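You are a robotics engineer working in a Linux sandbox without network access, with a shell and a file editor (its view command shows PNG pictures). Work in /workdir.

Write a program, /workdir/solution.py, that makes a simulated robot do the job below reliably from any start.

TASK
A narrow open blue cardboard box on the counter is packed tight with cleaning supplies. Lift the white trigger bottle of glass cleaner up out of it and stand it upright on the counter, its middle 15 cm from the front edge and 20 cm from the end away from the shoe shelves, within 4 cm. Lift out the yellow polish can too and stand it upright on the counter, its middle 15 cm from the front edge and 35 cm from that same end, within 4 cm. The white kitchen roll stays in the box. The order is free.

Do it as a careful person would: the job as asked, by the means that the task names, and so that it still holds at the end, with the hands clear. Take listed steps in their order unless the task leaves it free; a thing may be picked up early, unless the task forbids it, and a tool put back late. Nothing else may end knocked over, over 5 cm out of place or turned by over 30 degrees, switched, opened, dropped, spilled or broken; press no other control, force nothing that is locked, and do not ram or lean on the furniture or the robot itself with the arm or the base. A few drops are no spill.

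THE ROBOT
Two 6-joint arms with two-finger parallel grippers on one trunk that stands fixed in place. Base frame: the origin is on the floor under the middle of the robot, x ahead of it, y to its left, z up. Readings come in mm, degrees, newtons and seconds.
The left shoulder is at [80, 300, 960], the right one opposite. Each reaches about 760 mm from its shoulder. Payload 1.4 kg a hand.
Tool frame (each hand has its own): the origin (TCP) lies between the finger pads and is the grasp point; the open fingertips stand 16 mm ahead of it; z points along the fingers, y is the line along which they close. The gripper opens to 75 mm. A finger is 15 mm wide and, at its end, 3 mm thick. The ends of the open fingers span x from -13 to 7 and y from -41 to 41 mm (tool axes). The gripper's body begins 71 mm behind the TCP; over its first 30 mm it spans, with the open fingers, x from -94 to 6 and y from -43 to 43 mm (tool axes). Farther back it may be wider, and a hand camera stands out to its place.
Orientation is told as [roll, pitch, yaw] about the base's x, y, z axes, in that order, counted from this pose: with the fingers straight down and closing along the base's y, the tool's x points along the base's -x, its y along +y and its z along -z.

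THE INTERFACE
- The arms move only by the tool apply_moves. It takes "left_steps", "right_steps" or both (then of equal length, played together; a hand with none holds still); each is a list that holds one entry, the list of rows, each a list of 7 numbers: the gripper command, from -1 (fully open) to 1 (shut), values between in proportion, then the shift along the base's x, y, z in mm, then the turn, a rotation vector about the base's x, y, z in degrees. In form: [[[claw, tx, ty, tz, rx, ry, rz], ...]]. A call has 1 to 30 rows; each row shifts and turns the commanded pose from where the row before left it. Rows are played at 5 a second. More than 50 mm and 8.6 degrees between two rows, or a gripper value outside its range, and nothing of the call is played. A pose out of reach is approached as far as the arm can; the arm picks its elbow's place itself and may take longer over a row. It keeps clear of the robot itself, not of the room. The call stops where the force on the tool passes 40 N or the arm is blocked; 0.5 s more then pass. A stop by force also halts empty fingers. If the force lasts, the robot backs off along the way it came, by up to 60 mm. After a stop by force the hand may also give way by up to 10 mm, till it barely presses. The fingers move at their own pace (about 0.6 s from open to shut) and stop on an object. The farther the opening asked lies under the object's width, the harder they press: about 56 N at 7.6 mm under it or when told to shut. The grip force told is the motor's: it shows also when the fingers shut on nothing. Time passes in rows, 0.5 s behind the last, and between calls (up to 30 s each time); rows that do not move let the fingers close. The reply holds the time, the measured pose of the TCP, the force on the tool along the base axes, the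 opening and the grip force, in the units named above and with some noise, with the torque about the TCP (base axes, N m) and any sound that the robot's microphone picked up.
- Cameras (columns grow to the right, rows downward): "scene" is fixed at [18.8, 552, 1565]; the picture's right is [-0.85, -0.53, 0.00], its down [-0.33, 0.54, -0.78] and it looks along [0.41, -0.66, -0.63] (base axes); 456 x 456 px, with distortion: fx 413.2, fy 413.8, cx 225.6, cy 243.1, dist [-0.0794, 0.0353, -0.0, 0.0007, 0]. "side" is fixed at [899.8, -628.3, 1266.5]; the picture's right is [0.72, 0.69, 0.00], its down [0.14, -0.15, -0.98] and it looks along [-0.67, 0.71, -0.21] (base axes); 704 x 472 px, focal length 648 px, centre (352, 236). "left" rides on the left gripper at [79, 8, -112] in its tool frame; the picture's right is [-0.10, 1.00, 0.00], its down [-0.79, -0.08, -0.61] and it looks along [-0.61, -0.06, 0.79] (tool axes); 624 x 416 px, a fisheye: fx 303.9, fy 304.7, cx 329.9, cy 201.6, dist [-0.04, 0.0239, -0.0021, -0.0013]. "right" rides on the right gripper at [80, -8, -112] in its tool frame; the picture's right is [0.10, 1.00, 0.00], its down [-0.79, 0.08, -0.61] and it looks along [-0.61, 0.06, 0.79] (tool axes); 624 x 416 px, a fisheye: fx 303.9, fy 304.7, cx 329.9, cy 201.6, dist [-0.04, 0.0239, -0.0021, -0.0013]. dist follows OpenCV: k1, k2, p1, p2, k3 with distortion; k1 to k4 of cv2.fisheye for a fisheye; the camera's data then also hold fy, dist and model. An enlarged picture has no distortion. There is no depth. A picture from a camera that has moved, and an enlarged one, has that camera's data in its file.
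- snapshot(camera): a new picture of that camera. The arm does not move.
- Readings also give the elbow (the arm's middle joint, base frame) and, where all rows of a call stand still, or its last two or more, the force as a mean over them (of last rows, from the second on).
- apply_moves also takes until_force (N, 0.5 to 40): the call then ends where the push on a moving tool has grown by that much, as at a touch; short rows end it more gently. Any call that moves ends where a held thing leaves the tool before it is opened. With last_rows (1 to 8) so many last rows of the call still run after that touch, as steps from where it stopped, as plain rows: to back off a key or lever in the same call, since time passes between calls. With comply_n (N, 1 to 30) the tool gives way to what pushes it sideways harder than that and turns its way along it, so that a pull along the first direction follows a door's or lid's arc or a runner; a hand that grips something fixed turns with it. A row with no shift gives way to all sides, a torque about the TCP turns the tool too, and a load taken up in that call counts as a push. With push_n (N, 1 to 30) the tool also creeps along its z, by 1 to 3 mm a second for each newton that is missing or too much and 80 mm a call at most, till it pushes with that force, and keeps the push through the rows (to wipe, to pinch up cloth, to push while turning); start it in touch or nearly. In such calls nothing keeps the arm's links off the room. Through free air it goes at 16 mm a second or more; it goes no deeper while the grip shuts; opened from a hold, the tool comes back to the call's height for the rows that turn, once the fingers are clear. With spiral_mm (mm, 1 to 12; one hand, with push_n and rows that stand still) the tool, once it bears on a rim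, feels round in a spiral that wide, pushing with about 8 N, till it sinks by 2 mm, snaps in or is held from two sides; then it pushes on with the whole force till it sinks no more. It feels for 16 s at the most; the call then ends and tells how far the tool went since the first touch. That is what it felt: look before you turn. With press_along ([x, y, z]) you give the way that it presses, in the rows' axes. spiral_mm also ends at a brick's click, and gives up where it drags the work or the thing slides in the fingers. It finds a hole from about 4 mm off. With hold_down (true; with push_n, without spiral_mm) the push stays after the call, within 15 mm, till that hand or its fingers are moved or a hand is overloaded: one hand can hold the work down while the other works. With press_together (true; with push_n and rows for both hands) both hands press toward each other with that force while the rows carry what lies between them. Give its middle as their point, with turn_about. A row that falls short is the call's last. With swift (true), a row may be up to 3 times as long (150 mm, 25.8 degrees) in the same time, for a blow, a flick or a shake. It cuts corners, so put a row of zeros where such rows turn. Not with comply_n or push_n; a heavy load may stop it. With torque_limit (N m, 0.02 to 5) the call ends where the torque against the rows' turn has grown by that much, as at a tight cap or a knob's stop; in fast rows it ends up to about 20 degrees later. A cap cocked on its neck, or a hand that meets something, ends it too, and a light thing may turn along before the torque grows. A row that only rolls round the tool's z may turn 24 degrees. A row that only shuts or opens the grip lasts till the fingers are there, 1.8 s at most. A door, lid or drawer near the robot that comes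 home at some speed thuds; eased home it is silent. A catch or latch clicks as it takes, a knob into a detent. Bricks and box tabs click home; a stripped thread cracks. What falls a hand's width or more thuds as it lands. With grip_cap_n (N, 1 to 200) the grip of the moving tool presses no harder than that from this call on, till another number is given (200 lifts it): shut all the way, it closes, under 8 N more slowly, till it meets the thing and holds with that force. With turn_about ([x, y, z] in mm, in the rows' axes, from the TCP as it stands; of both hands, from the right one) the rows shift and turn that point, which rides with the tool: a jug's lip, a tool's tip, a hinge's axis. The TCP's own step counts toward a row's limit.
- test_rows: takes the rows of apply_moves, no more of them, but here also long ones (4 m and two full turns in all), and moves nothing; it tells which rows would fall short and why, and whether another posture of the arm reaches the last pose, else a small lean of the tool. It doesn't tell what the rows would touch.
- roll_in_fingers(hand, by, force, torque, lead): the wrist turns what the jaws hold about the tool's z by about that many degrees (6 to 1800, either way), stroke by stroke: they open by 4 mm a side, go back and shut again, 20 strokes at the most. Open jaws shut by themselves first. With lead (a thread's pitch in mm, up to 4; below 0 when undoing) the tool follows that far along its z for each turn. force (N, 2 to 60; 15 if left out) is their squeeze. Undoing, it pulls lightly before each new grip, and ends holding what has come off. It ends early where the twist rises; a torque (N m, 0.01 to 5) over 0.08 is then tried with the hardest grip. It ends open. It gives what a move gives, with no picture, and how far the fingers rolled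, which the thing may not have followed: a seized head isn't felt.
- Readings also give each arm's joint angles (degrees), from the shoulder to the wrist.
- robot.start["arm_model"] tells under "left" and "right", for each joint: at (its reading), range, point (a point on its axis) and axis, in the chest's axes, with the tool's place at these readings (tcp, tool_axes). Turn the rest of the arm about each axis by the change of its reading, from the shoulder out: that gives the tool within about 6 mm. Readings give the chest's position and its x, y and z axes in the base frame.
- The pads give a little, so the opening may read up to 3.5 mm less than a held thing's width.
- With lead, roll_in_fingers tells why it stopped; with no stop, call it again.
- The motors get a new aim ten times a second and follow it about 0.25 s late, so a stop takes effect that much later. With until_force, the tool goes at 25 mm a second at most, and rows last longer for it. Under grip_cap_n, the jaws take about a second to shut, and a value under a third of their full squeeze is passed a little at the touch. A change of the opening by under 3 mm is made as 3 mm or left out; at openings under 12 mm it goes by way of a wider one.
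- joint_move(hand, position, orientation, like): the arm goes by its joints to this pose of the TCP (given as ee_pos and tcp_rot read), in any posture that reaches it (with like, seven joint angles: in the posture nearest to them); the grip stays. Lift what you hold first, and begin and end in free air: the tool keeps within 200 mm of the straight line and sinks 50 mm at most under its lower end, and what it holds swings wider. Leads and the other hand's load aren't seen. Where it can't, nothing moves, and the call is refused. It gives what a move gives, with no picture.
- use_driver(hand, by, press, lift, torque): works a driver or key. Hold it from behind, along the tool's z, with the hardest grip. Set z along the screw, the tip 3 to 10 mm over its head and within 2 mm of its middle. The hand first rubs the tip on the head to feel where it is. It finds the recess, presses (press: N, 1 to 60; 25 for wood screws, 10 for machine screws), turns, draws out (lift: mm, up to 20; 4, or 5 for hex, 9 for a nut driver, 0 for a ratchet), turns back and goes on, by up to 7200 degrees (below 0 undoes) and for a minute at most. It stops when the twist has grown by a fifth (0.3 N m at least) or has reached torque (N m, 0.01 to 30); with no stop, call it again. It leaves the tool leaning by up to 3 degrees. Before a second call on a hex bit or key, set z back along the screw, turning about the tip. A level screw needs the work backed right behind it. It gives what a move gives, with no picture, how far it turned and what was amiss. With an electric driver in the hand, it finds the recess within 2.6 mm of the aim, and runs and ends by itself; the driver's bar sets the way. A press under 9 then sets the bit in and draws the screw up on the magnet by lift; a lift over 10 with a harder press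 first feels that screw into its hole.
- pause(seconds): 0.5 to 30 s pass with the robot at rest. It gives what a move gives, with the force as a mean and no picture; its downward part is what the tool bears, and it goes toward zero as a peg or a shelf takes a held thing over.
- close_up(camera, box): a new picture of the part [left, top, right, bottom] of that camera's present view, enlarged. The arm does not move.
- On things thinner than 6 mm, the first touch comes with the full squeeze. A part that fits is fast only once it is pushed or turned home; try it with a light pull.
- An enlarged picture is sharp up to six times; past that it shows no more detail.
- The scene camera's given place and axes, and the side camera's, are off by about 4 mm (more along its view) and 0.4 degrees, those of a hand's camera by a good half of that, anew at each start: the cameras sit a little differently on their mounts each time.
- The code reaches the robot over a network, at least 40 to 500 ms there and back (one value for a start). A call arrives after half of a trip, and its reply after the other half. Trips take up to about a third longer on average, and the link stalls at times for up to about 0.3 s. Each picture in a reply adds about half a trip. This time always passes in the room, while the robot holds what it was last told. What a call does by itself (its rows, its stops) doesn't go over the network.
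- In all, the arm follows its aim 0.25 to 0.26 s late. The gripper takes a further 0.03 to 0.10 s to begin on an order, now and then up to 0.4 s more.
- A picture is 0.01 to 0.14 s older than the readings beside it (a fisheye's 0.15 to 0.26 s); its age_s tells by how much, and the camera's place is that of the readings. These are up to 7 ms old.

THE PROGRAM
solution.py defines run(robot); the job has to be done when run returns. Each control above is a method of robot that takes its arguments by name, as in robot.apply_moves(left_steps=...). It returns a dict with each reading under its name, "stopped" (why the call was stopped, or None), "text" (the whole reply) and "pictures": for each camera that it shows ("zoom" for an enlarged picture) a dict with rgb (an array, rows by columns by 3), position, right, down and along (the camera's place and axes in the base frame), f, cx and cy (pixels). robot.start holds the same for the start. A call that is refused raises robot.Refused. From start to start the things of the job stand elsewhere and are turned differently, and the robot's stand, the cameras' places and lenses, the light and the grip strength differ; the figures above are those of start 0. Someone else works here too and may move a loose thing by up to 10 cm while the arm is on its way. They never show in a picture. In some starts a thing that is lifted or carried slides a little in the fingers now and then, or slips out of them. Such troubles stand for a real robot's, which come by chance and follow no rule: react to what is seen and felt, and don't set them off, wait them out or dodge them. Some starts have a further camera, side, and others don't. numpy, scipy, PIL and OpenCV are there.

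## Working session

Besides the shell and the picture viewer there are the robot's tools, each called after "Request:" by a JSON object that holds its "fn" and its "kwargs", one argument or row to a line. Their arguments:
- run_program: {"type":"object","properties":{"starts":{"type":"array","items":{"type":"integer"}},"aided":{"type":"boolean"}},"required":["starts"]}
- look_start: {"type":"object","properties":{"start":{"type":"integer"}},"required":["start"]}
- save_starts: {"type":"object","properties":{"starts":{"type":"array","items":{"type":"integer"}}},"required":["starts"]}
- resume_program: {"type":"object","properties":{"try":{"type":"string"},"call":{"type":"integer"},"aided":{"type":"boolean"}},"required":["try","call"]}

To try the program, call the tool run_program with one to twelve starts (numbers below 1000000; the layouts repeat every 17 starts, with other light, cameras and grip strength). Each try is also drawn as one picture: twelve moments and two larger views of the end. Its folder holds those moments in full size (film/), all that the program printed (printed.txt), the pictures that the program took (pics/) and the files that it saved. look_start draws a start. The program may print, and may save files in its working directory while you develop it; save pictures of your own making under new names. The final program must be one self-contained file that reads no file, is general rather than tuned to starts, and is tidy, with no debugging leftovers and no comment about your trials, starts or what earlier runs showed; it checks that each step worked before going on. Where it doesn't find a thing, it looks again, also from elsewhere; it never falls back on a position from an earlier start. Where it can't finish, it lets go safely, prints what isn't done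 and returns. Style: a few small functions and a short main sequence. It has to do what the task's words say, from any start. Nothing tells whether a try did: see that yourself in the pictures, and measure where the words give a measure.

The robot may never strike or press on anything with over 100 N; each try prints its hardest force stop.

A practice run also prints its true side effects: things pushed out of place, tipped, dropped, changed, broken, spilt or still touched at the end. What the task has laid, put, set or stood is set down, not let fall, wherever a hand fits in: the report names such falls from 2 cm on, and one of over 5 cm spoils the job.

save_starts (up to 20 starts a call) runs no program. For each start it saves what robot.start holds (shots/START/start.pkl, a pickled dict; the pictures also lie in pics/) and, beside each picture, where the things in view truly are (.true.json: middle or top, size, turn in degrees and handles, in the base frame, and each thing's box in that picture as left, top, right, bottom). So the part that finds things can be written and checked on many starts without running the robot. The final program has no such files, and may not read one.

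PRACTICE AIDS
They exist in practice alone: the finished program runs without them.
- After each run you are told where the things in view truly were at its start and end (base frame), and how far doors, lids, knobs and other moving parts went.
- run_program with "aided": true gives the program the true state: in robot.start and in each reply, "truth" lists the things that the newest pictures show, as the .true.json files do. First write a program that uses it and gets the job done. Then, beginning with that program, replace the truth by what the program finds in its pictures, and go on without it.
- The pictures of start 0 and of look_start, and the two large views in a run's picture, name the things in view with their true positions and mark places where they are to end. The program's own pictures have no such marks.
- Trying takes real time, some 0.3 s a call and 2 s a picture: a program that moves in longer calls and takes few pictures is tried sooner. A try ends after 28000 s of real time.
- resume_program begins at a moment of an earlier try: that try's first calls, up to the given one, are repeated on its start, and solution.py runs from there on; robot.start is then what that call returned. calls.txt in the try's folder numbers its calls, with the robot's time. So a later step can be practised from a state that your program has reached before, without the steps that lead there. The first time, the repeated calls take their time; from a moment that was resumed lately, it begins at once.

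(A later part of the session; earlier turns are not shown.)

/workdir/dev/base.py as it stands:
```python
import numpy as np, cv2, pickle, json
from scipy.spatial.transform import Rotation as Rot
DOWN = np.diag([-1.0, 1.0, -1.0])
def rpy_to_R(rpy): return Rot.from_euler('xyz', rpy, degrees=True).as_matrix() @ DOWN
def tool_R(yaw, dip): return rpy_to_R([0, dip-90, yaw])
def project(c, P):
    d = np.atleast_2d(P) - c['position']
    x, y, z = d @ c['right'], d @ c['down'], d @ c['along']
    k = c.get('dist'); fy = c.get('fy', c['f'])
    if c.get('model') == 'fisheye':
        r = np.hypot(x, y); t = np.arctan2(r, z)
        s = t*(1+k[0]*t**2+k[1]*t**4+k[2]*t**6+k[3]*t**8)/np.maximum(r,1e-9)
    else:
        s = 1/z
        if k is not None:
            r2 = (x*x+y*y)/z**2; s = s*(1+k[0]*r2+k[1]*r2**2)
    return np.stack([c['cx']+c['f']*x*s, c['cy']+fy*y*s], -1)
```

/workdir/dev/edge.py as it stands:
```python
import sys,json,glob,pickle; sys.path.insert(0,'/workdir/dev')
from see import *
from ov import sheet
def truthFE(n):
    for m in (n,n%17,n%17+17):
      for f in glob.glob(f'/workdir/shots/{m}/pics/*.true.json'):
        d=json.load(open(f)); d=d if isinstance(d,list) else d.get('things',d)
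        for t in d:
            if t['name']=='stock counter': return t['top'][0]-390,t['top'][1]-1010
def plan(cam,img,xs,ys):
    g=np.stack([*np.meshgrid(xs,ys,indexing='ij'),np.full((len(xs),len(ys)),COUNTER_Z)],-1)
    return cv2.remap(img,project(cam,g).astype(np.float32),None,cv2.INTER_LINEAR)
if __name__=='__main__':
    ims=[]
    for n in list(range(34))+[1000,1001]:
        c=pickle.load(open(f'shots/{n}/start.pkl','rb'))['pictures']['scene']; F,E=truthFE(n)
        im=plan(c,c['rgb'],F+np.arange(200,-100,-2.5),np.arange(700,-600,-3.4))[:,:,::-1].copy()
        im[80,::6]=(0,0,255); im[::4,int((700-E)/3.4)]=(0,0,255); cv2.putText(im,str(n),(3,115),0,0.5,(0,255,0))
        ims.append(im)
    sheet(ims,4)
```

Request:
{"fn": "run_program", "kwargs": {
  "starts": [112,113,106,105],
  "aided": true
}}

```text
start 112: the program ran to its end; ended at 408 s after 378 calls; force stops 0; side effects: none; picture: runs/025_start112/film.png
truly, at the start (base frame, mm): glass cleaner bottle middle [597.0, 182.0, 1029.0], turned 0.0 degrees; stock counter top [860.0, 560.0, 890.0], turned -90.0 degrees; furniture polish can middle [571.0, 98.0, 991.0], turned -50.0 degrees; kitchen roll middle [596.0, 286.0, 1009.0], turned 6.0 degrees; dune sandal box middle [598.0, 199.0, 937.0], turned 0.0 degrees; glass cleaner bottle trigger middle [561.0, 182.0, 1119.0], turned to -0.0 degrees (shut 0.0, open 20.0); top care unit drawer middle [701.0, -120.0, 761.0], slid to 0.0 (shut 0.0, open 465.0); lid middle [571.0, 98.0, 1084.0], turned -50.0 degrees; dust cloth middle [805.0, -345.0, 893.0], its own corners [[739.0, -291.0, 891.0], [738.0, -296.0, 893.0], [741.0, -296.0, 894.0], [745.0, -291.0, 896.0]], 27% lying open; second care unit drawer middle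 [701.0, -120.0, 610.0], slid to 0.0 (shut 0.0, open 465.0); new hold card middle [825.0, -160.0, 890.0], turned -86.0 degrees
truly, at the end (base frame, mm): glass cleaner bottle middle [602.0, -250.0, 1025.0], turned 4.0 degrees; stock counter top [860.0, 560.0, 890.0], turned -90.0 degrees; furniture polish can middle [619.0, -111.0, 987.0], turned -50.0 degrees; kitchen roll middle [596.0, 286.0, 1009.0], turned 6.0 degrees; glass cleaner bottle trigger middle [566.0, -253.0, 1115.0], turned to -0.0 degrees (shut 0.0, open 20.0); lid middle [619.0, -111.0, 1080.0], turned -50.0 degrees; dune sandal box middle [598.0, 200.0, 937.0], turned 0.0 degrees
truly, parts that move: glass cleaner bottle trigger turns from 0 (shut) to 20 (open) degrees: -0 at the start, -0 to -0 on the way, -0 at the end; top care unit drawer slides from 0 (shut) to 465 (open) mm: 0 at the start, 0 to 0 on the way, 0 at the end; second care unit drawer slides from 0 (shut) to 465 (open) mm: 0 at the start, 0 to 0 on the way, 0 at the end; parcel scale tare button slides from 0 (shut) to 2 (open) mm: -0 at the start, -0 to -0 on the way, -0 at the end; gauge slider slides from 0 (shut) to 100 (open) mm: -0 at the start, -0 to -0 on the way, -0 at the end; scanner trigger slides from 0 (shut) to 5 (open) mm: -0 at the start, -0 to -0 on the way, -0 at the end; printer power switch turns from -12 (shut) to 12 (open) degrees: 12 at the start, 12 to 12 on the way, 12 at the end
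STOP 141.8 set_down<transfer stopped (right hand): the held thing left the tool; the commanded pose

start 113: the program ran to its end; ended at 322 s after 335 calls; force stops 0; side effects: none; picture: runs/025_start113/film.png
truly, at the start (base frame, mm): glass cleaner bottle middle [597.0, 182.0, 1029.0], turned 0.0 degrees; stock counter top [860.0, 560.0, 890.0], turned -90.0 degrees; furniture polish can middle [579.0, 81.0, 991.0], turned -1.0 degrees; kitchen roll middle [600.0, 281.0, 1009.0], turned -90.0 degrees; dune sandal box middle [600.0, 197.0, 937.0], turned 0.0 degrees; glass cleaner bottle trigger middle [561.0, 182.0, 1119.0], turned to -0.0 degrees (shut 0.0, open 20.0); lid middle [579.0, 81.0, 1084.0], turned -1.0 degrees; top care unit drawer middle [701.0, -120.0, 761.0], slid to 0.0 (shut 0.0, open 465.0); shoe gauge middle [795.0, 280.0, 910.0], turned -90.0 degrees; dust cloth middle [805.0, -345.0, 893.0], its own corners [[739.0, -291.0, 891.0], [738.0, -296.0, 893.0], [741.0, -296.0, 894.0], [745.0, -291.0, 896.0]], 27% lying open; right stock cupboard door middle [509.0, 378.0, 479.0], turned to 0.0 degrees (shut 0.0, open 108.0); second care unit drawer middle [701.0, -120.0, 610.0], slid to 0.0 (shut 0.0, open 465.0); new hold card middle [825.0, -160.0, 890.0], turned -86.0 degrees
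truly, at the end (base frame, mm): glass cleaner bottle middle [602.0, -245.0, 1025.0], turned 0.0 degrees; furniture polish can middle [620.0, -91.0, 987.0], turned -8.0 degrees; kitchen roll middle [598.0, 281.0, 1009.0], turned -91.0 degrees; glass cleaner bottle trigger middle [566.0, -245.0, 1115.0], turned to -0.0 degrees (shut 0.0, open 20.0); dune sandal box middle [596.0, 197.0, 937.0], turned -1.0 degrees
truly, parts that move: glass cleaner bottle trigger turns from 0 (shut) to 20 (open) degrees: -0 at the start, -0 to -0 on the way, -0 at the end; top care unit drawer slides from 0 (shut) to 465 (open) mm: 0 at the start, 0 to 0 on the way, 0 at the end; right stock cupboard door turns from 0 (shut) to 108 (open) degrees: 0 at the start, 0 to 0 on the way, 0 at the end; second care unit drawer slides from 0 (shut) to 465 (open) mm: 0 at the start, 0 to 0 on the way, 0 at the end; parcel scale tare button slides from 0 (shut) to 2 (open) mm: -0 at the start, -0 to -0 on the way, -0 at the end; gauge slider slides from 0 (shut) to 100 (open) mm: -0 at the start, -0 to -0 on the way, -0 at the end; scanner trigger slides from 0 (shut) to 5 (open) mm: -0 at the start, -0 to -0 on the way, -0 at the end; printer power switch turns from -12 (shut) to 12 (open) degrees: 12 at the start, 12 to 12 on the way, 12 at the end

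start 106: the program ran to its end; ended at 322 s after 286 calls; force stops 0; side effects: none; picture: runs/025_start106/film.png
truly, at the start (base frame, mm): glass cleaner bottle middle [448.0, 251.0, 1029.0], turned 0.0 degrees; stock counter top [710.0, 560.0, 890.0], turned -90.0 degrees; furniture polish can middle [461.0, 171.0, 991.0], turned -28.0 degrees; kitchen roll middle [450.0, 350.0, 1009.0], turned -90.0 degrees; glass cleaner bottle trigger middle [411.0, 251.0, 1119.0], turned to -0.0 degrees (shut 0.0, open 20.0); dune sandal box middle [450.0, 266.0, 937.0], turned 0.0 degrees; top care unit drawer middle [551.0, -120.0, 761.0], slid to 0.0 (shut 0.0, open 465.0); dust cloth middle [655.0, -345.0, 893.0], its own corners [[589.0, -291.0, 891.0], [588.0, -296.0, 893.0], [591.0, -296.0, 894.0], [595.0, -291.0, 896.0]], 27% lying open; lid middle [461.0, 171.0, 1084.0], turned -28.0 degrees; new hold card middle [675.0, -160.0, 890.0], turned -86.0 degrees; second care unit drawer middle [551.0, -120.0, 610.0], slid to 0.0 (shut 0.0, open 465.0); crepe suede brush middle [650.0, -55.0, 905.0], turned -6.0 degrees; foam applicator middle [650.0, 35.0, 903.0]
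truly, at the end (base frame, mm): glass cleaner bottle middle [448.0, -245.0, 1025.0], turned 4.0 degrees; stock counter top [710.0, 560.0, 890.0], turned -90.0 degrees; furniture polish can middle [463.0, -104.0, 987.0], turned -26.0 degrees; kitchen roll middle [451.0, 349.0, 1009.0], turned -89.0 degrees; glass cleaner bottle trigger middle [411.0, -247.0, 1115.0], turned to -0.0 degrees (shut 0.0, open 20.0); dune sandal box middle [450.0, 266.0, 937.0], turned 0.0 degrees; lid middle [463.0, -104.0, 1080.0], turned -26.0 degrees; dust cloth middle [655.0, -345.0, 893.0], its own corners [[589.0, -291.0, 891.0], [588.0, -296.0, 893.0], [591.0, -296.0, 894.0], [595.0, -291.0, 896.0]], 27% lying open; shoe gauge middle [645.0, 280.0, 910.0], turned -90.0 degrees
truly, parts that move: glass cleaner bottle trigger turns from 0 (shut) to 20 (open) degrees: -0 at the start, -0 to -0 on the way, -0 at the end; top care unit drawer slides from 0 (shut) to 465 (open) mm: 0 at the start, 0 to 0 on the way, 0 at the end; second care unit drawer slides from 0 (shut) to 465 (open) mm: 0 at the start, 0 to 0 on the way, 0 at the end; parcel scale tare button slides from 0 (shut) to 2 (open) mm: -0 at the start, -0 to -0 on the way, -0 at the end; gauge slider slides from 0 (shut) to 100 (open) mm: -0 at the start, -0 to -0 on the way, -0 at the end; scanner trigger slides from 0 (shut) to 5 (open) mm: -0 at the start, -0 to -0 on the way, -0 at the end; printer power switch turns from -12 (shut) to 12 (open) degrees: 12 at the start, 12 to 12 on the way, 12 at the end; print key slides from 0 (shut) to 3 (open) mm: -0 at the start, -0 to -0 on the way, -0 at the end
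STOP 51.5 lift<transfer stopped (left hand): the held thing left the tool; the commanded pose

start 105: the program ran to its end; ended at 348 s after 300 calls; force stops 0; side effects: none; picture: runs/025_start105/film.png
truly, at the start (base frame, mm): glass cleaner bottle middle [497.0, 159.0, 1029.0], turned 0.0 degrees; stock counter top [760.0, 510.0, 890.0], turned -90.0 degrees; furniture polish can middle [472.0, 59.0, 991.0], turned -128.0 degrees; kitchen roll middle [500.0, 258.0, 1009.0], turned -90.0 degrees; dune sandal box middle [500.0, 174.0, 937.0], turned 0.0 degrees; top care unit drawer middle [601.0, -170.0, 761.0], slid to 0.0 (shut 0.0, open 465.0); glass cleaner bottle trigger middle [461.0, 159.0, 1119.0], turned to -0.0 degrees (shut 0.0, open 20.0); dust cloth middle [705.0, -395.0, 893.0], its own corners [[639.0, -341.0, 891.0], [638.0, -346.0, 893.0], [641.0, -346.0, 894.0], [645.0, -341.0, 896.0]], 27% lying open; lid middle [472.0, 59.0, 1084.0], turned -128.0 degrees; second care unit drawer middle [601.0, -170.0, 610.0], slid to 0.0 (shut 0.0, open 465.0); shoe gauge middle [695.0, 230.0, 910.0], turned -90.0 degrees; right stock cupboard door middle [409.0, 328.0, 479.0], turned to 0.0 degrees (shut 0.0, open 108.0); new hold card middle [725.0, -210.0, 890.0], turned -86.0 degrees; crepe suede brush middle [700.0, -105.0, 905.0], turned -6.0 degrees
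truly, at the end (base frame, mm): glass cleaner bottle middle [510.0, -296.0, 1025.0], turned 5.0 degrees; furniture polish can middle [523.0, -148.0, 987.0], turned -128.0 degrees; kitchen roll middle [500.0, 258.0, 1009.0], turned -90.0 degrees; glass cleaner bottle trigger middle [474.0, -299.0, 1115.0], turned to -0.0 degrees (shut 0.0, open 20.0); lid middle [523.0, -148.0, 1080.0], turned -128.0 degrees; dune sandal box middle [500.0, 174.0, 937.0], turned 0.0 degrees
truly, parts that move: top care unit drawer slides from 0 (shut) to 465 (open) mm: 0 at the start, 0 to 0 on the way, 0 at the end; glass cleaner bottle trigger turns from 0 (shut) to 20 (open) degrees: -0 at the start, -0 to -0 on the way, -0 at the end; second care unit drawer slides from 0 (shut) to 465 (open) mm: 0 at the start, 0 to 0 on the way, 0 at the end; right stock cupboard door turns from 0 (shut) to 108 (open) degrees: 0 at the start, 0 to 0 on the way, 0 at the end; parcel scale tare button slides from 0 (shut) to 2 (open) mm: -0 at the start, -0 to -0 on the way, -0 at the end; gauge slider slides from 0 (shut) to 100 (open) mm: -0 at the start, -0 to -0 on the way, -0 at the end; scanner trigger slides from 0 (shut) to 5 (open) mm: -0 at the start, -0 to -0 on the way, -0 at the end; printer power switch turns from -12 (shut) to 12 (open) degrees: 12 at the start, 12 to 12 on the way, 12 at the end
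```

```bash
cd /workdir && cp dev/final_v1.py solution.py && python dev/summ.py 025; for s in 112 113 106 105; do python dev/rep.py 025_start$s | grep -E "==|transfer|stopped|None"; done; python - <<'E'
import pickle
for s in (112,113,106,105):
    L=pickle.load(open(f'runs/025_start{s}/log.pkl','rb'))
    print(s,[(i,round(r['t']),t[:5],r[h+'_grip_width'],r[h+'_grasp_force']) for i,(t,h,r,k) in enumerate(L) if t[:4] in('lift','carr','set_') and r[h+'_grasp_force']<25])
E
```

```text
025_start105 corner -2 0 none 0| gla -10 4 (seen -1 6 z14 r2) pol 3 2 (seen 7 4 z12 r4) | box 0 0 roll 0 | lg+ rg+ lp+ rp+
025_start106 corner -4 -8 none 1| gla -22 5 (seen -20 14 z32 r4) pol -7 -4 (seen -2 -4 z6 r-1) | box 0 0 roll 1 | lg- lg+ rg+ lp+
025_start112 corner -2 -10 none 0| gla -18 0 (seen -15 8 z22 r-4) pol -1 -11 (seen -2 4 z20 r-4) | box 0 1 roll 0 | lg+ rg- rg+ lp+ rp- rp+
025_start113 corner -2 4 none 0| gla -18 5 (seen -5 3 z1 r1) pol 0 9 (seen 8 5 z2 r2) | box -4 0 roll -1 | lg+ rg+ lp- lp+ rp+
== 025_start112 470.0 -450.0
  transfer True slides -1 -1 -1 -1 0 0 0 0 0 0 0 0 0 -1 0 0 0
141 141.8 r set_down lag[4 2 -7] 548 -31 1246 y-2 d-9 r7 w0.0 stopped (right hand): the held thing left the tool; the commanded pose
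  transfer False slides 0
  transfer True slides -1 -1 0 0 0 0 0 -1
  transfer True slides 0 0 0 0 0 0 0 0 0 0 0 0 0
  transfer False slides 22
  transfer True slides 0 0 0 0 0
== 025_start113 470.0 -450.0
  transfer True slides 0 0 0 0 1 0 0 1 1 0 1 0 -1 0 0 0 0
  transfer True slides -1 -1 0 0 0 -1 -1 0
  transfer False slides 26
  transfer True slides 0 0 0 0 0 0 0 0 0 0 0 0 0
  transfer True slides 0 0 -1 0
== 025_start106 320.0 -450.0
41 51.5 l lift<tra lag[1 0 6] 445 253 1238 y0 d-13 r-1 w0.0 stopped (left hand): the held thing left the tool; the commanded pose 
  transfer False slides
  transfer True slides 0 0 0 0 0 0 0 1 0 0 1 0 0 0 -1 -1 0
  transfer True slides 0 0 0 -1 -1 -1 0
  transfer True slides 4 4 4 4 4 3 4 4 4 4 4 4 4 4
 286 t305 r search gla None
== 025_start105 370.0 -500.0
  transfer True slides 0 0 0 1 1 1 0 1 0 0 1 1 0 1 1 1 0
  transfer True slides 0 0 0 0 0 0 0 0
  transfer True slides 0 0 0 0 0 0 0 0 0 0 0 0 0
  transfer True slides 0 0 0 0 0
112 [(140, 141, 'lift<', 25.2, 0.0), (319, 324, 'lift<', 57.2, 0.6)]
113 []
106 []
105 []
```

```bash
cd /workdir && md5sum solution.py dev/src.py runs/024_start112/solution.py
```

```text
d15c172be000d59ccc71b50c29a30b85  solution.py
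d15c172be000d59ccc71b50c29a30b85  dev/src.py
d15c172be000d59ccc71b50c29a30b85  runs/024_start112/solution.py
```

Request:
{"fn": "run_program", "kwargs": {
  "starts": [50009,50010,50011,50012,50013,734213,734214,734218,734221,734222,734223,734225]
}}

```text
start 50009: the program ran to its end; ended at 414 s after 306 calls; force stops 0; side effects: none; picture: runs/026_start50009/film.png
truly, at the start (base frame, mm): glass cleaner bottle middle [598.0, 257.0, 1029.0], turned 0.0 degrees; stock counter top [860.0, 560.0, 890.0], turned -90.0 degrees; furniture polish can middle [625.0, 178.0, 991.0], turned 156.0 degrees; kitchen roll middle [600.0, 356.0, 1009.0], turned -90.0 degrees; dune sandal box middle [600.0, 272.0, 937.0], turned 0.0 degrees; glass cleaner bottle trigger middle [561.0, 257.0, 1119.0], turned to -0.0 degrees (shut 0.0, open 20.0); lid middle [625.0, 178.0, 1084.0], turned 156.0 degrees; top care unit drawer middle [701.0, -120.0, 761.0], slid to 0.0 (shut 0.0, open 465.0); shoe gauge middle [795.0, 280.0, 910.0], turned -90.0 degrees; dust cloth middle [805.0, -345.0, 893.0], its own corners [[739.0, -291.0, 891.0], [738.0, -296.0, 893.0], [741.0, -296.0, 894.0], [745.0, -291.0, 896.0]], 27% lying open; right stock cupboard door middle [509.0, 378.0, 479.0], turned to 0.0 degrees (shut 0.0, open 108.0); second care unit drawer middle [701.0, -120.0, 610.0], slid to 0.0 (shut 0.0, open 465.0); new hold card middle [825.0, -160.0, 890.0], turned -86.0 degrees
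truly, at the end (base frame, mm): glass cleaner bottle middle [617.0, -247.0, 1025.0], turned 0.0 degrees; stock counter top [860.0, 560.0, 890.0], turned -90.0 degrees; furniture polish can middle [627.0, -101.0, 987.0], turned 156.0 degrees; kitchen roll middle [601.0, 355.0, 1009.0], turned -89.0 degrees; glass cleaner bottle trigger middle [581.0, -247.0, 1115.0], turned to -0.0 degrees (shut 0.0, open 20.0); dune sandal box middle [600.0, 272.0, 937.0], turned 0.0 degrees; lid middle [627.0, -101.0, 1080.0], turned 156.0 degrees
truly, parts that move: glass cleaner bottle trigger turns from 0 (shut) to 20 (open) degrees: -0 at the start, -0 to -0 on the way, -0 at the end; top care unit drawer slides from 0 (shut) to 465 (open) mm: 0 at the start, 0 to 0 on the way, 0 at the end; right stock cupboard door turns from 0 (shut) to 108 (open) degrees: 0 at the start, 0 to 0 on the way, 0 at the end; second care unit drawer slides from 0 (shut) to 465 (open) mm: 0 at the start, 0 to 0 on the way, 0 at the end; parcel scale tare button slides from 0 (shut) to 2 (open) mm: -0 at the start, -0 to -0 on the way, -0 at the end; gauge slider slides from 0 (shut) to 100 (open) mm: -0 at the start, -0 to -0 on the way, -0 at the end; scanner trigger slides from 0 (shut) to 5 (open) mm: -0 at the start, -0 to -0 on the way, -0 at the end; printer power switch turns from -12 (shut) to 12 (open) degrees: 12 at the start, 12 to 12 on the way, 12 at the end

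start 50010: the program ran to its end; ended at 75 s after 50 calls; force stops 0; side effects: paper towels was pushed out of place; picture: runs/026_start50010/film.png
truly, at the start (base frame, mm): glass cleaner bottle middle [447.0, 252.0, 1029.0], turned 0.0 degrees; stock counter top [710.0, 510.0, 890.0], turned -90.0 degrees; furniture polish can middle [428.0, 160.0, 991.0], turned -59.0 degrees; kitchen roll middle [450.0, 351.0, 1009.0], turned -90.0 degrees; glass cleaner bottle trigger middle [411.0, 252.0, 1119.0], turned to -0.0 degrees (shut 0.0, open 20.0); top care unit drawer middle [551.0, -170.0, 761.0], slid to 0.0 (shut 0.0, open 465.0); dune sandal box middle [450.0, 267.0, 937.0], turned 0.0 degrees; lid middle [428.0, 160.0, 1084.0], turned -59.0 degrees; new hold card middle [675.0, -210.0, 890.0], turned -86.0 degrees; crepe suede brush middle [650.0, -105.0, 905.0], turned -6.0 degrees; dust cloth middle [655.0, -395.0, 893.0], its own corners [[589.0, -341.0, 891.0], [588.0, -346.0, 893.0], [591.0, -346.0, 894.0], [595.0, -341.0, 896.0]], 27% lying open; second care unit drawer middle [551.0, -170.0, 610.0], slid to 0.0 (shut 0.0, open 465.0); foam applicator middle [650.0, -15.0, 903.0]
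truly, at the end (base frame, mm): glass cleaner bottle middle [404.0, 298.0, 1020.0], turned 2.0 degrees; stock counter top [710.0, 510.0, 890.0], turned -90.0 degrees; furniture polish can middle [348.0, 183.0, 991.0], turned -92.0 degrees; kitchen roll middle [479.0, 364.0, 1021.0], turned -130.0 degrees; glass cleaner bottle trigger middle [367.0, 347.0, 1095.0], turned to -0.0 degrees (shut 0.0, open 20.0); lid middle [348.0, 183.0, 1084.0], turned -92.0 degrees; dune sandal box middle [421.0, 278.0, 937.0], turned -28.0 degrees; dust cloth middle [655.0, -395.0, 893.0], its own corners [[589.0, -341.0, 891.0], [588.0, -346.0, 893.0], [591.0, -346.0, 894.0], [595.0, -341.0, 896.0]], 27% lying open
truly, parts that move: glass cleaner bottle trigger turns from 0 (shut) to 20 (open) degrees: -0 at the start, -0 to -0 on the way, -0 at the end; top care unit drawer slides from 0 (shut) to 465 (open) mm: 0 at the start, 0 to 0 on the way, 0 at the end; second care unit drawer slides from 0 (shut) to 465 (open) mm: 0 at the start, 0 to 0 on the way, 0 at the end; parcel scale tare button slides from 0 (shut) to 2 (open) mm: -0 at the start, -0 to -0 on the way, -0 at the end; gauge slider slides from 0 (shut) to 100 (open) mm: -0 at the start, -0 to -0 on the way, -0 at the end; scanner trigger slides from 0 (shut) to 5 (open) mm: -0 at the start, -0 to -0 on the way, -0 at the end; printer power switch turns from -12 (shut) to 12 (open) degrees: 12 at the start, 12 to 12 on the way, 12 at the end; print key slides from 0 (shut) to 3 (open) mm: -0 at the start, -0 to -0 on the way, -0 at the end
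Not done: the bottle doesn't stand in its place, and the can is still in the box.

start 50011: the program ran to its end; ended at 315 s after 240 calls; force stops 0; side effects: none; picture: runs/026_start50011/film.png
truly, at the start (base frame, mm): glass cleaner bottle middle [542.0, 235.0, 1029.0], turned 0.0 degrees; stock counter top [760.0, 660.0, 890.0], turned -90.0 degrees; furniture polish can middle [548.0, 144.0, 991.0], turned -114.0 degrees; kitchen roll middle [545.0, 334.0, 1009.0], turned -90.0 degrees; dune sandal box middle [545.0, 250.0, 937.0], turned 0.0 degrees; glass cleaner bottle trigger middle [506.0, 235.0, 1119.0], turned to -0.0 degrees (shut 0.0, open 20.0); lid middle [548.0, 144.0, 1084.0], turned -114.0 degrees; shoe gauge middle [695.0, 380.0, 910.0], turned -90.0 degrees; dust cloth middle [705.0, -245.0, 893.0], its own corners [[639.0, -191.0, 891.0], [638.0, -196.0, 893.0], [641.0, -196.0, 894.0], [645.0, -191.0, 896.0]], 27% lying open; gauge slider middle [715.0, 222.0, 915.0], slid to -0.0 (shut 0.0, open 100.0); foam applicator middle [700.0, 135.0, 903.0]; top care unit drawer middle [601.0, -20.0, 761.0], slid to 0.0 (shut 0.0, open 465.0)
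truly, at the end (base frame, mm): glass cleaner bottle middle [520.0, -140.0, 1025.0], turned -1.0 degrees; furniture polish can middle [527.0, 9.0, 987.0], turned -114.0 degrees; kitchen roll middle [548.0, 333.0, 1009.0], turned -86.0 degrees; glass cleaner bottle trigger middle [484.0, -140.0, 1115.0], turned to -0.0 degrees (shut 0.0, open 20.0); dune sandal box middle [545.0, 250.0, 937.0], turned 0.0 degrees; lid middle [527.0, 9.0, 1080.0], turned -114.0 degrees
truly, parts that move: glass cleaner bottle trigger turns from 0 (shut) to 20 (open) degrees: -0 at the start, -0 to -0 on the way, -0 at the end; gauge slider slides from 0 (shut) to 100 (open) mm: -0 at the start, -0 to -0 on the way, -0 at the end; top care unit drawer slides from 0 (shut) to 465 (open) mm: 0 at the start, 0 to 0 on the way, 0 at the end; parcel scale tare button slides from 0 (shut) to 2 (open) mm: -0 at the start, -0 to -0 on the way, -0 at the end; scanner trigger slides from 0 (shut) to 5 (open) mm: -0 at the start, -0 to -0 on the way, -0 at the end; printer power switch turns from -12 (shut) to 12 (open) degrees: 12 at the start, 12 to 12 on the way, 12 at the end; second care unit drawer slides from 0 (shut) to 465 (open) mm: 0 at the start, 0 to 0 on the way, 0 at the end

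start 50012: the program ran to its end; ended at 266 s after 244 calls; force stops 0; side effects: none; picture: runs/026_start50012/film.png
truly, at the start (base frame, mm): glass cleaner bottle middle [448.0, 156.0, 1029.0], turned 0.0 degrees; furniture polish can middle [463.0, 64.0, 991.0], turned 125.0 degrees; kitchen roll middle [450.0, 255.0, 1009.0], turned -90.0 degrees; top care unit drawer middle [551.0, -70.0, 761.0], slid to 0.0 (shut 0.0, open 465.0); dust cloth middle [655.0, -295.0, 893.0], its own corners [[589.0, -241.0, 891.0], [588.0, -246.0, 893.0], [591.0, -246.0, 894.0], [595.0, -241.0, 896.0]], 27% lying open; glass cleaner bottle trigger middle [411.0, 156.0, 1119.0], turned to -0.0 degrees (shut 0.0, open 20.0); dune sandal box middle [450.0, 171.0, 937.0], turned 0.0 degrees; new hold card middle [675.0, -110.0, 890.0], turned -86.0 degrees; lid middle [463.0, 64.0, 1084.0], turned 125.0 degrees; second care unit drawer middle [551.0, -70.0, 610.0], slid to 0.0 (shut 0.0, open 465.0); crepe suede brush middle [650.0, -5.0, 905.0], turned -6.0 degrees; shoe gauge middle [645.0, 330.0, 910.0], turned -90.0 degrees
truly, at the end (base frame, mm): glass cleaner bottle middle [470.0, -198.0, 1025.0], turned 2.0 degrees; furniture polish can middle [482.0, -47.0, 987.0], turned 124.0 degrees; kitchen roll middle [450.0, 255.0, 1009.0], turned -90.0 degrees; glass cleaner bottle trigger middle [434.0, -199.0, 1115.0], turned to -0.0 degrees (shut 0.0, open 20.0); dune sandal box middle [450.0, 171.0, 937.0], turned 0.0 degrees; lid middle [482.0, -47.0, 1080.0], turned 124.0 degrees; shoe gauge middle [645.0, 330.0, 910.0], turned -90.0 degrees; dust cloth middle [655.0, -295.0, 893.0], its own corners [[589.0, -241.0, 891.0], [588.0, -246.0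, 893.0], [591.0, -246.0, 894.0], [595.0, -241.0, 896.0]], 27% lying open
truly, parts that move: top care unit drawer slides from 0 (shut) to 465 (open) mm: 0 at the start, 0 to 0 on the way, 0 at the end; glass cleaner bottle trigger turns from 0 (shut) to 20 (open) degrees: -0 at the start, -0 to -0 on the way, -0 at the end; second care unit drawer slides from 0 (shut) to 465 (open) mm: 0 at the start, 0 to 0 on the way, 0 at the end; parcel scale tare button slides from 0 (shut) to 2 (open) mm: -0 at the start, -0 to -0 on the way, -0 at the end; gauge slider slides from 0 (shut) to 100 (open) mm: -0 at the start, -0 to -0 on the way, -0 at the end; scanner trigger slides from 0 (shut) to 5 (open) mm: -0 at the start, -0 to -0 on the way, -0 at the end

start 50013: the program ran to its end; ended at 248 s after 261 calls; force stops 0; side effects: none; picture: runs/026_start50013/film.png
truly, at the start (base frame, mm): glass cleaner bottle middle [498.0, 255.0, 1029.0], turned 0.0 degrees; stock counter top [760.0, 560.0, 890.0], turned -90.0 degrees; furniture polish can middle [513.0, 164.0, 991.0], turned 32.0 degrees; kitchen roll middle [500.0, 354.0, 1009.0], turned -90.0 degrees; dune sandal box middle [500.0, 270.0, 937.0], turned 0.0 degrees; glass cleaner bottle trigger middle [461.0, 255.0, 1119.0], turned to -0.0 degrees (shut 0.0, open 20.0); lid middle [513.0, 164.0, 1084.0], turned 32.0 degrees; top care unit drawer middle [601.0, -120.0, 761.0], slid to 0.0 (shut 0.0, open 465.0); dust cloth middle [705.0, -345.0, 893.0], its own corners [[639.0, -291.0, 891.0], [638.0, -296.0, 893.0], [641.0, -296.0, 894.0], [645.0, -291.0, 896.0]], 27% lying open; shoe gauge middle [695.0, 280.0, 910.0], turned -90.0 degrees; gauge slider middle [715.0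, 122.0, 915.0], slid to -0.0 (shut 0.0, open 100.0); right stock cupboard door middle [409.0, 378.0, 479.0], turned to 0.0 degrees (shut 0.0, open 108.0); new hold card middle [725.0, -160.0, 890.0], turned -86.0 degrees; second care unit drawer middle [601.0, -120.0, 610.0], slid to 0.0 (shut 0.0, open 465.0)
truly, at the end (base frame, mm): glass cleaner bottle middle [504.0, -252.0, 1025.0], turned 1.0 degrees; stock counter top [760.0, 560.0, 890.0], turned -90.0 degrees; furniture polish can middle [511.0, -99.0, 987.0], turned 22.0 degrees; kitchen roll middle [500.0, 354.0, 1009.0], turned -89.0 degrees; glass cleaner bottle trigger middle [467.0, -253.0, 1115.0], turned to -0.0 degrees (shut 0.0, open 20.0); dune sandal box middle [500.0, 270.0, 937.0], turned 0.0 degrees; lid middle [511.0, -99.0, 1080.0], turned 22.0 degrees
truly, parts that move: glass cleaner bottle trigger turns from 0 (shut) to 20 (open) degrees: -0 at the start, -0 to -0 on the way, -0 at the end; top care unit drawer slides from 0 (shut) to 465 (open) mm: 0 at the start, 0 to 0 on the way, 0 at the end; gauge slider slides from 0 (shut) to 100 (open) mm: -0 at the start, -0 to -0 on the way, -0 at the end; right stock cupboard door turns from 0 (shut) to 108 (open) degrees: 0 at the start, 0 to 0 on the way, 0 at the end; second care unit drawer slides from 0 (shut) to 465 (open) mm: 0 at the start, 0 to 0 on the way, 0 at the end; parcel scale tare button slides from 0 (shut) to 2 (open) mm: -0 at the start, -0 to -0 on the way, -0 at the end; scanner trigger slides from 0 (shut) to 5 (open) mm: -0 at the start, -0 to -0 on the way, -0 at the end; print key slides from 0 (shut) to 3 (open) mm: -0 at the start, -0 to -0 on the way, -0 at the end

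start 734213: the program ran to its end; ended at 265 s after 241 calls; force stops 0; side effects: none; picture: runs/026_start734213/film.png
truly, at the start (base frame, mm): glass cleaner bottle middle [497.0, 37.0, 1029.0], turned 0.0 degrees; stock counter top [760.0, 510.0, 890.0], turned -90.0 degrees; furniture polish can middle [486.0, -37.0, 991.0], turned 172.0 degrees; kitchen roll middle [500.0, 136.0, 1009.0], turned -90.0 degrees; dune sandal box middle [500.0, 52.0, 937.0], turned 0.0 degrees; top care unit drawer middle [601.0, -170.0, 761.0], slid to 0.0 (shut 0.0, open 465.0); lid middle [486.0, -37.0, 1084.0], turned 172.0 degrees; glass cleaner bottle trigger middle [461.0, 37.0, 1119.0], turned to -0.0 degrees (shut 0.0, open 20.0); shoe gauge middle [695.0, 230.0, 910.0], turned -90.0 degrees; dust cloth middle [705.0, -395.0, 893.0], its own corners [[639.0, -341.0, 891.0], [638.0, -346.0, 893.0], [641.0, -346.0, 894.0], [645.0, -341.0, 896.0]], 27% lying open; right stock cupboard door middle [409.0, 328.0, 479.0], turned to 0.0 degrees (shut 0.0, open 108.0); second care unit drawer middle [601.0, -170.0, 610.0], slid to 0.0 (shut 0.0, open 465.0); new hold card middle [725.0, -210.0, 890.0], turned -86.0 degrees; crepe suede brush middle [700.0, -105.0, 905.0], turned -6.0 degrees
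truly, at the end (base frame, mm): glass cleaner bottle middle [505.0, -295.0, 1025.0], turned 3.0 degrees; stock counter top [760.0, 510.0, 890.0], turned -90.0 degrees; furniture polish can middle [507.0, -149.0, 987.0], turned 172.0 degrees; kitchen roll middle [500.0, 136.0, 1009.0], turned -90.0 degrees; glass cleaner bottle trigger middle [468.0, -297.0, 1115.0], turned to -0.0 degrees (shut 0.0, open 20.0); lid middle [507.0, -149.0, 1080.0], turned 172.0 degrees; dune sandal box middle [500.0, 52.0, 937.0], turned 0.0 degrees
truly, parts that move: top care unit drawer slides from 0 (shut) to 465 (open) mm: 0 at the start, 0 to 0 on the way, 0 at the end; glass cleaner bottle trigger turns from 0 (shut) to 20 (open) degrees: -0 at the start, -0 to -0 on the way, -0 at the end; right stock cupboard door turns from 0 (shut) to 108 (open) degrees: 0 at the start, 0 to 0 on the way, 0 at the end; second care unit drawer slides from 0 (shut) to 465 (open) mm: 0 at the start, 0 to 0 on the way, 0 at the end; parcel scale tare button slides from 0 (shut) to 2 (open) mm: -0 at the start, -0 to -0 on the way, -0 at the end; gauge slider slides from 0 (shut) to 100 (open) mm: -0 at the start, -0 to -0 on the way, -0 at the end; scanner trigger slides from 0 (shut) to 5 (open) mm: -0 at the start, -0 to -0 on the way, -0 at the end

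start 734214: the program ran to its end; ended at 355 s after 280 calls; force stops 0; side effects: none; picture: runs/026_start734214/film.png
truly, at the start (base frame, mm): glass cleaner bottle middle [497.0, 142.0, 1029.0], turned 0.0 degrees; stock counter top [760.0, 510.0, 890.0], turned -90.0 degrees; furniture polish can middle [493.0, 39.0, 991.0], turned 120.0 degrees; kitchen roll middle [500.0, 241.0, 1009.0], turned -90.0 degrees; dune sandal box middle [500.0, 157.0, 937.0], turned 0.0 degrees; glass cleaner bottle trigger middle [461.0, 142.0, 1119.0], turned to -0.0 degrees (shut 0.0, open 20.0); top care unit drawer middle [601.0, -170.0, 761.0], slid to 0.0 (shut 0.0, open 465.0); lid middle [493.0, 39.0, 1084.0], turned 120.0 degrees; shoe gauge middle [695.0, 230.0, 910.0], turned -90.0 degrees; dust cloth middle [705.0, -395.0, 893.0], its own corners [[639.0, -341.0, 891.0], [638.0, -346.0, 893.0], [641.0, -346.0, 894.0], [645.0, -341.0, 896.0]], 27% lying open; right stock cupboard door middle [409.0, 328.0, 479.0], turned to 0.0 degrees (shut 0.0, open 108.0); second care unit drawer middle [601.0, -170.0, 610.0], slid to 0.0 (shut 0.0, open 465.0); new hold card middle [725.0, -210.0, 890.0], turned -86.0 degrees; crepe suede brush middle [700.0, -105.0, 905.0], turned -6.0 degrees
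truly, at the end (base frame, mm): glass cleaner bottle middle [518.0, -295.0, 1025.0], turned -2.0 degrees; stock counter top [760.0, 510.0, 890.0], turned -90.0 degrees; furniture polish can middle [517.0, -147.0, 987.0], turned 120.0 degrees; kitchen roll middle [500.0, 237.0, 1009.0], turned -90.0 degrees; glass cleaner bottle trigger middle [481.0, -293.0, 1115.0], turned to -0.0 degrees (shut 0.0, open 20.0); lid middle [517.0, -147.0, 1080.0], turned 120.0 degrees; dune sandal box middle [501.0, 153.0, 937.0], turned 0.0 degrees
truly, parts that move: glass cleaner bottle trigger turns from 0 (shut) to 20 (open) degrees: -0 at the start, -0 to -0 on the way, -0 at the end; top care unit drawer slides from 0 (shut) to 465 (open) mm: 0 at the start, 0 to 0 on the way, 0 at the end; right stock cupboard door turns from 0 (shut) to 108 (open) degrees: 0 at the start, 0 to 0 on the way, 0 at the end; second care unit drawer slides from 0 (shut) to 465 (open) mm: 0 at the start, 0 to 0 on the way, 0 at the end; parcel scale tare button slides from 0 (shut) to 2 (open) mm: -0 at the start, -0 to -0 on the way, -0 at the end; gauge slider slides from 0 (shut) to 100 (open) mm: -0 at the start, -0 to -0 on the way, -0 at the end; scanner trigger slides from 0 (shut) to 5 (open) mm: -0 at the start, -0 to -0 on the way, -0 at the end; printer power switch turns from -12 (shut) to 12 (open) degrees: 12 at the start, 12 to 12 on the way, 12 at the end

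start 734218: the program ran to its end; ended at 291 s after 260 calls; force stops 0; side effects: none; picture: runs/026_start734218/film.png
truly, at the start (base frame, mm): glass cleaner bottle middle [498.0, 320.0, 1029.0], turned 0.0 degrees; stock counter top [760.0, 560.0, 890.0], turned -90.0 degrees; furniture polish can middle [517.0, 223.0, 991.0], turned -84.0 degrees; kitchen roll middle [500.0, 419.0, 1009.0], turned -90.0 degrees; dune sandal box middle [500.0, 335.0, 937.0], turned 0.0 degrees; glass cleaner bottle trigger middle [461.0, 320.0, 1119.0], turned to -0.0 degrees (shut 0.0, open 20.0); lid middle [517.0, 223.0, 1084.0], turned -84.0 degrees; top care unit drawer middle [601.0, -120.0, 761.0], slid to 0.0 (shut 0.0, open 465.0); shoe gauge middle [695.0, 280.0, 910.0], turned -90.0 degrees; dust cloth middle [705.0, -345.0, 893.0], its own corners [[639.0, -291.0, 891.0], [638.0, -296.0, 893.0], [641.0, -296.0, 894.0], [645.0, -291.0, 896.0]], 27% lying open; right stock cupboard door middle [409.0, 378.0, 479.0], turned to 0.0 degrees (shut 0.0, open 108.0); second care unit drawer middle [601.0, -120.0, 610.0], slid to 0.0 (shut 0.0, open 465.0); new hold card middle [725.0, -160.0, 890.0], turned -86.0 degrees; gauge slider middle [715.0, 122.0, 915.0], slid to -0.0 (shut 0.0, open 100.0)
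truly, at the end (base frame, mm): glass cleaner bottle middle [518.0, -243.0, 1025.0], turned -2.0 degrees; stock counter top [760.0, 560.0, 890.0], turned -90.0 degrees; furniture polish can middle [511.0, -97.0, 987.0], turned -93.0 degrees; kitchen roll middle [501.0, 418.0, 1009.0], turned -89.0 degrees; glass cleaner bottle trigger middle [481.0, -241.0, 1115.0], turned to -0.0 degrees (shut 0.0, open 20.0); dune sandal box middle [500.0, 335.0, 937.0], turned 0.0 degrees; lid middle [511.0, -97.0, 1080.0], turned -93.0 degrees
truly, parts that move: glass cleaner bottle trigger turns from 0 (shut) to 20 (open) degrees: -0 at the start, -0 to -0 on the way, -0 at the end; top care unit drawer slides from 0 (shut) to 465 (open) mm: 0 at the start, 0 to 0 on the way, 0 at the end; right stock cupboard door turns from 0 (shut) to 108 (open) degrees: 0 at the start, 0 to 0 on the way, 0 at the end; second care unit drawer slides from 0 (shut) to 465 (open) mm: 0 at the start, 0 to 0 on the way, 0 at the end; gauge slider slides from 0 (shut) to 100 (open) mm: -0 at the start, -0 to -0 on the way, -0 at the end; parcel scale tare button slides from 0 (shut) to 2 (open) mm: -0 at the start, -0 to -0 on the way, -0 at the end; print key slides from 0 (shut) to 3 (open) mm: -0 at the start, -0 to -0 on the way, -0 at the end; printer power switch turns from -12 (shut) to 12 (open) degrees: 12 at the start, 12 to 12 on the way, 12 at the end

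start 734221: the program ran to its end; ended at 294 s after 254 calls; force stops 0; side effects: none; picture: runs/026_start734221/film.png
truly, at the start (base frame, mm): glass cleaner bottle middle [562.0, 235.0, 1029.0], turned 0.0 degrees; stock counter top [860.0, 660.0, 890.0], turned -90.0 degrees; furniture polish can middle [583.0, 136.0, 991.0], turned 159.0 degrees; kitchen roll middle [564.0, 334.0, 1009.0], turned -90.0 degrees; dune sandal box middle [564.0, 250.0, 937.0], turned 0.0 degrees; glass cleaner bottle trigger middle [525.0, 235.0, 1119.0], turned to -0.0 degrees (shut 0.0, open 20.0); lid middle [583.0, 136.0, 1084.0], turned 159.0 degrees; dust cloth middle [805.0, -245.0, 893.0], its own corners [[739.0, -191.0, 891.0], [738.0, -196.0, 893.0], [741.0, -196.0, 894.0], [745.0, -191.0, 896.0]], 27% lying open; top care unit drawer middle [701.0, -20.0, 761.0], slid to 0.0 (shut 0.0, open 465.0)
truly, at the end (base frame, mm): glass cleaner bottle middle [616.0, -142.0, 1025.0], turned -1.0 degrees; furniture polish can middle [625.0, 14.0, 987.0], turned 150.0 degrees; kitchen roll middle [566.0, 333.0, 1009.0], turned -88.0 degrees; dune sandal box middle [564.0, 250.0, 937.0], turned 0.0 degrees; glass cleaner bottle trigger middle [580.0, -142.0, 1115.0], turned to -0.0 degrees (shut 0.0, open 20.0)
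truly, parts that move: glass cleaner bottle trigger turns from 0 (shut) to 20 (open) degrees: -0 at the start, -0 to -0 on the way, -0 at the end; top care unit drawer slides from 0 (shut) to 465 (open) mm: 0 at the start, 0 to 0 on the way, 0 at the end; parcel scale tare button slides from 0 (shut) to 2 (open) mm: -0 at the start, -0 to -0 on the way, -0 at the end; gauge slider slides from 0 (shut) to 100 (open) mm: -0 at the start, -0 to -0 on the way, -0 at the end; scanner trigger slides from 0 (shut) to 5 (open) mm: -0 at the start, -0 to -0 on the way, -0 at the end; second care unit drawer slides from 0 (shut) to 465 (open) mm: 0 at the start, 0 to 0 on the way, 0 at the end

start 734222: the program ran to its end; ended at 259 s after 252 calls; force stops 0; side effects: none; picture: runs/026_start734222/film.png
truly, at the start (base frame, mm): glass cleaner bottle middle [438.0, 185.0, 1029.0], turned 0.0 degrees; furniture polish can middle [428.0, 98.0, 991.0], turned 112.0 degrees; kitchen roll middle [440.0, 284.0, 1009.0], turned -90.0 degrees; glass cleaner bottle trigger middle [401.0, 185.0, 1119.0], turned to -0.0 degrees (shut 0.0, open 20.0); dune sandal box middle [440.0, 200.0, 937.0], turned 0.0 degrees; dust cloth middle [705.0, -295.0, 893.0], its own corners [[639.0, -241.0, 891.0], [638.0, -246.0, 893.0], [641.0, -246.0, 894.0], [645.0, -241.0, 896.0]], 27% lying open; top care unit drawer middle [601.0, -70.0, 761.0], slid to 0.0 (shut 0.0, open 465.0); lid middle [428.0, 98.0, 1084.0], turned 112.0 degrees
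truly, at the end (base frame, mm): glass cleaner bottle middle [515.0, -191.0, 1025.0], turned -1.0 degrees; furniture polish can middle [524.0, -40.0, 987.0], turned 112.0 degrees; kitchen roll middle [441.0, 283.0, 1009.0], turned -88.0 degrees; glass cleaner bottle trigger middle [478.0, -190.0, 1115.0], turned to -0.0 degrees (shut 0.0, open 20.0); dune sandal box middle [440.0, 200.0, 937.0], turned 0.0 degrees; lid middle [524.0, -40.0, 1080.0], turned 112.0 degrees
truly, parts that move: glass cleaner bottle trigger turns from 0 (shut) to 20 (open) degrees: -0 at the start, -0 to -0 on the way, -0 at the end; top care unit drawer slides from 0 (shut) to 465 (open) mm: 0 at the start, 0 to 0 on the way, 0 at the end; parcel scale tare button slides from 0 (shut) to 2 (open) mm: -0 at the start, -0 to -0 on the way, -0 at the end; gauge slider slides from 0 (shut) to 100 (open) mm: -0 at the start, -0 to -0 on the way, -0 at the end; second care unit drawer slides from 0 (shut) to 465 (open) mm: 0 at the start, 0 to 0 on the way, 0 at the end

start 734223: the program ran to its end; ended at 337 s after 338 calls; force stops 0; side effects: none; picture: runs/026_start734223/film.png
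truly, at the start (base frame, mm): glass cleaner bottle middle [597.0, 182.0, 1029.0], turned 0.0 degrees; stock counter top [860.0, 560.0, 890.0], turned -90.0 degrees; furniture polish can middle [571.0, 98.0, 991.0], turned -50.0 degrees; kitchen roll middle [596.0, 286.0, 1009.0], turned 6.0 degrees; dune sandal box middle [598.0, 199.0, 937.0], turned 0.0 degrees; glass cleaner bottle trigger middle [561.0, 182.0, 1119.0], turned to -0.0 degrees (shut 0.0, open 20.0); top care unit drawer middle [701.0, -120.0, 761.0], slid to 0.0 (shut 0.0, open 465.0); lid middle [571.0, 98.0, 1084.0], turned -50.0 degrees; dust cloth middle [805.0, -345.0, 893.0], its own corners [[739.0, -291.0, 891.0], [738.0, -296.0, 893.0], [741.0, -296.0, 894.0], [745.0, -291.0, 896.0]], 27% lying open; second care unit drawer middle [701.0, -120.0, 610.0], slid to 0.0 (shut 0.0, open 465.0); new hold card middle [825.0, -160.0, 890.0], turned -86.0 degrees
truly, at the end (base frame, mm): glass cleaner bottle middle [592.0, -253.0, 1025.0], turned 1.0 degrees; furniture polish can middle [618.0, -109.0, 987.0], turned -47.0 degrees; kitchen roll middle [599.0, 284.0, 1009.0], turned 11.0 degrees; glass cleaner bottle trigger middle [555.0, -253.0, 1115.0], turned to -0.0 degrees (shut 0.0, open 20.0); lid middle [618.0, -109.0, 1080.0], turned -47.0 degrees; dune sandal box middle [599.0, 200.0, 937.0], turned 0.0 degrees
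truly, parts that move: glass cleaner bottle trigger turns from 0 (shut) to 20 (open) degrees: -0 at the start, -0 to -0 on the way, -0 at the end; top care unit drawer slides from 0 (shut) to 465 (open) mm: 0 at the start, 0 to 0 on the way, 0 at the end; second care unit drawer slides from 0 (shut) to 465 (open) mm: 0 at the start, 0 to 0 on the way, 0 at the end; parcel scale tare button slides from 0 (shut) to 2 (open) mm: -0 at the start, -0 to -0 on the way, -0 at the end; gauge slider slides from 0 (shut) to 100 (open) mm: -0 at the start, -0 to -0 on the way, -0 at the end; scanner trigger slides from 0 (shut) to 5 (open) mm: -0 at the start, -0 to -0 on the way, -0 at the end; printer power switch turns from -12 (shut) to 12 (open) degrees: 12 at the start, 12 to 12 on the way, 12 at the end; print key slides from 0 (shut) to 3 (open) mm: -0 at the start, -0 to -0 on the way, -0 at the end

start 734225: the program ran to its end; ended at 391 s after 304 calls; force stops 0; side effects: none; picture: runs/026_start734225/film.png
truly, at the start (base frame, mm): glass cleaner bottle middle [598.0, 257.0, 1029.0], turned 0.0 degrees; stock counter top [860.0, 560.0, 890.0], turned -90.0 degrees; furniture polish can middle [625.0, 178.0, 991.0], turned 156.0 degrees; kitchen roll middle [600.0, 356.0, 1009.0], turned -90.0 degrees; dune sandal box middle [600.0, 272.0, 937.0], turned 0.0 degrees; glass cleaner bottle trigger middle [561.0, 257.0, 1119.0], turned to -0.0 degrees (shut 0.0, open 20.0); lid middle [625.0, 178.0, 1084.0], turned 156.0 degrees; top care unit drawer middle [701.0, -120.0, 761.0], slid to 0.0 (shut 0.0, open 465.0); shoe gauge middle [795.0, 280.0, 910.0], turned -90.0 degrees; dust cloth middle [805.0, -345.0, 893.0], its own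 corners [[739.0, -291.0, 891.0], [738.0, -296.0, 893.0], [741.0, -296.0, 894.0], [745.0, -291.0, 896.0]], 27% lying open; right stock cupboard door middle [509.0, 378.0, 479.0], turned to 0.0 degrees (shut 0.0, open 108.0); second care unit drawer middle [701.0, -120.0, 610.0], slid to 0.0 (shut 0.0, open 465.0); new hold card middle [825.0, -160.0, 890.0], turned -86.0 degrees
truly, at the end (base frame, mm): glass cleaner bottle middle [608.0, -249.0, 1025.0], turned 1.0 degrees; stock counter top [860.0, 560.0, 890.0], turned -90.0 degrees; furniture polish can middle [618.0, -99.0, 987.0], turned 153.0 degrees; kitchen roll middle [600.0, 356.0, 1009.0], turned -90.0 degrees; glass cleaner bottle trigger middle [572.0, -250.0, 1115.0], turned to -0.0 degrees (shut 0.0, open 20.0); dune sandal box middle [600.0, 272.0, 937.0], turned 0.0 degrees; lid middle [618.0, -99.0, 1080.0], turned 153.0 degrees
truly, parts that move: glass cleaner bottle trigger turns from 0 (shut) to 20 (open) degrees: -0 at the start, -0 to -0 on the way, -0 at the end; top care unit drawer slides from 0 (shut) to 465 (open) mm: 0 at the start, 0 to 0 on the way, 0 at the end; right stock cupboard door turns from 0 (shut) to 108 (open) degrees: 0 at the start, 0 to 0 on the way, 0 at the end; second care unit drawer slides from 0 (shut) to 465 (open) mm: 0 at the start, 0 to 0 on the way, 0 at the end; parcel scale tare button slides from 0 (shut) to 2 (open) mm: -0 at the start, -0 to -0 on the way, -0 at the end; gauge slider slides from 0 (shut) to 100 (open) mm: -0 at the start, -0 to -0 on the way, -0 at the end; scanner trigger slides from 0 (shut) to 5 (open) mm: -0 at the start, -0 to -0 on the way, -0 at the end; printer power switch turns from -12 (shut) to 12 (open) degrees: 12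 at the start, 12 to 12 on the way, 12 at the end
```

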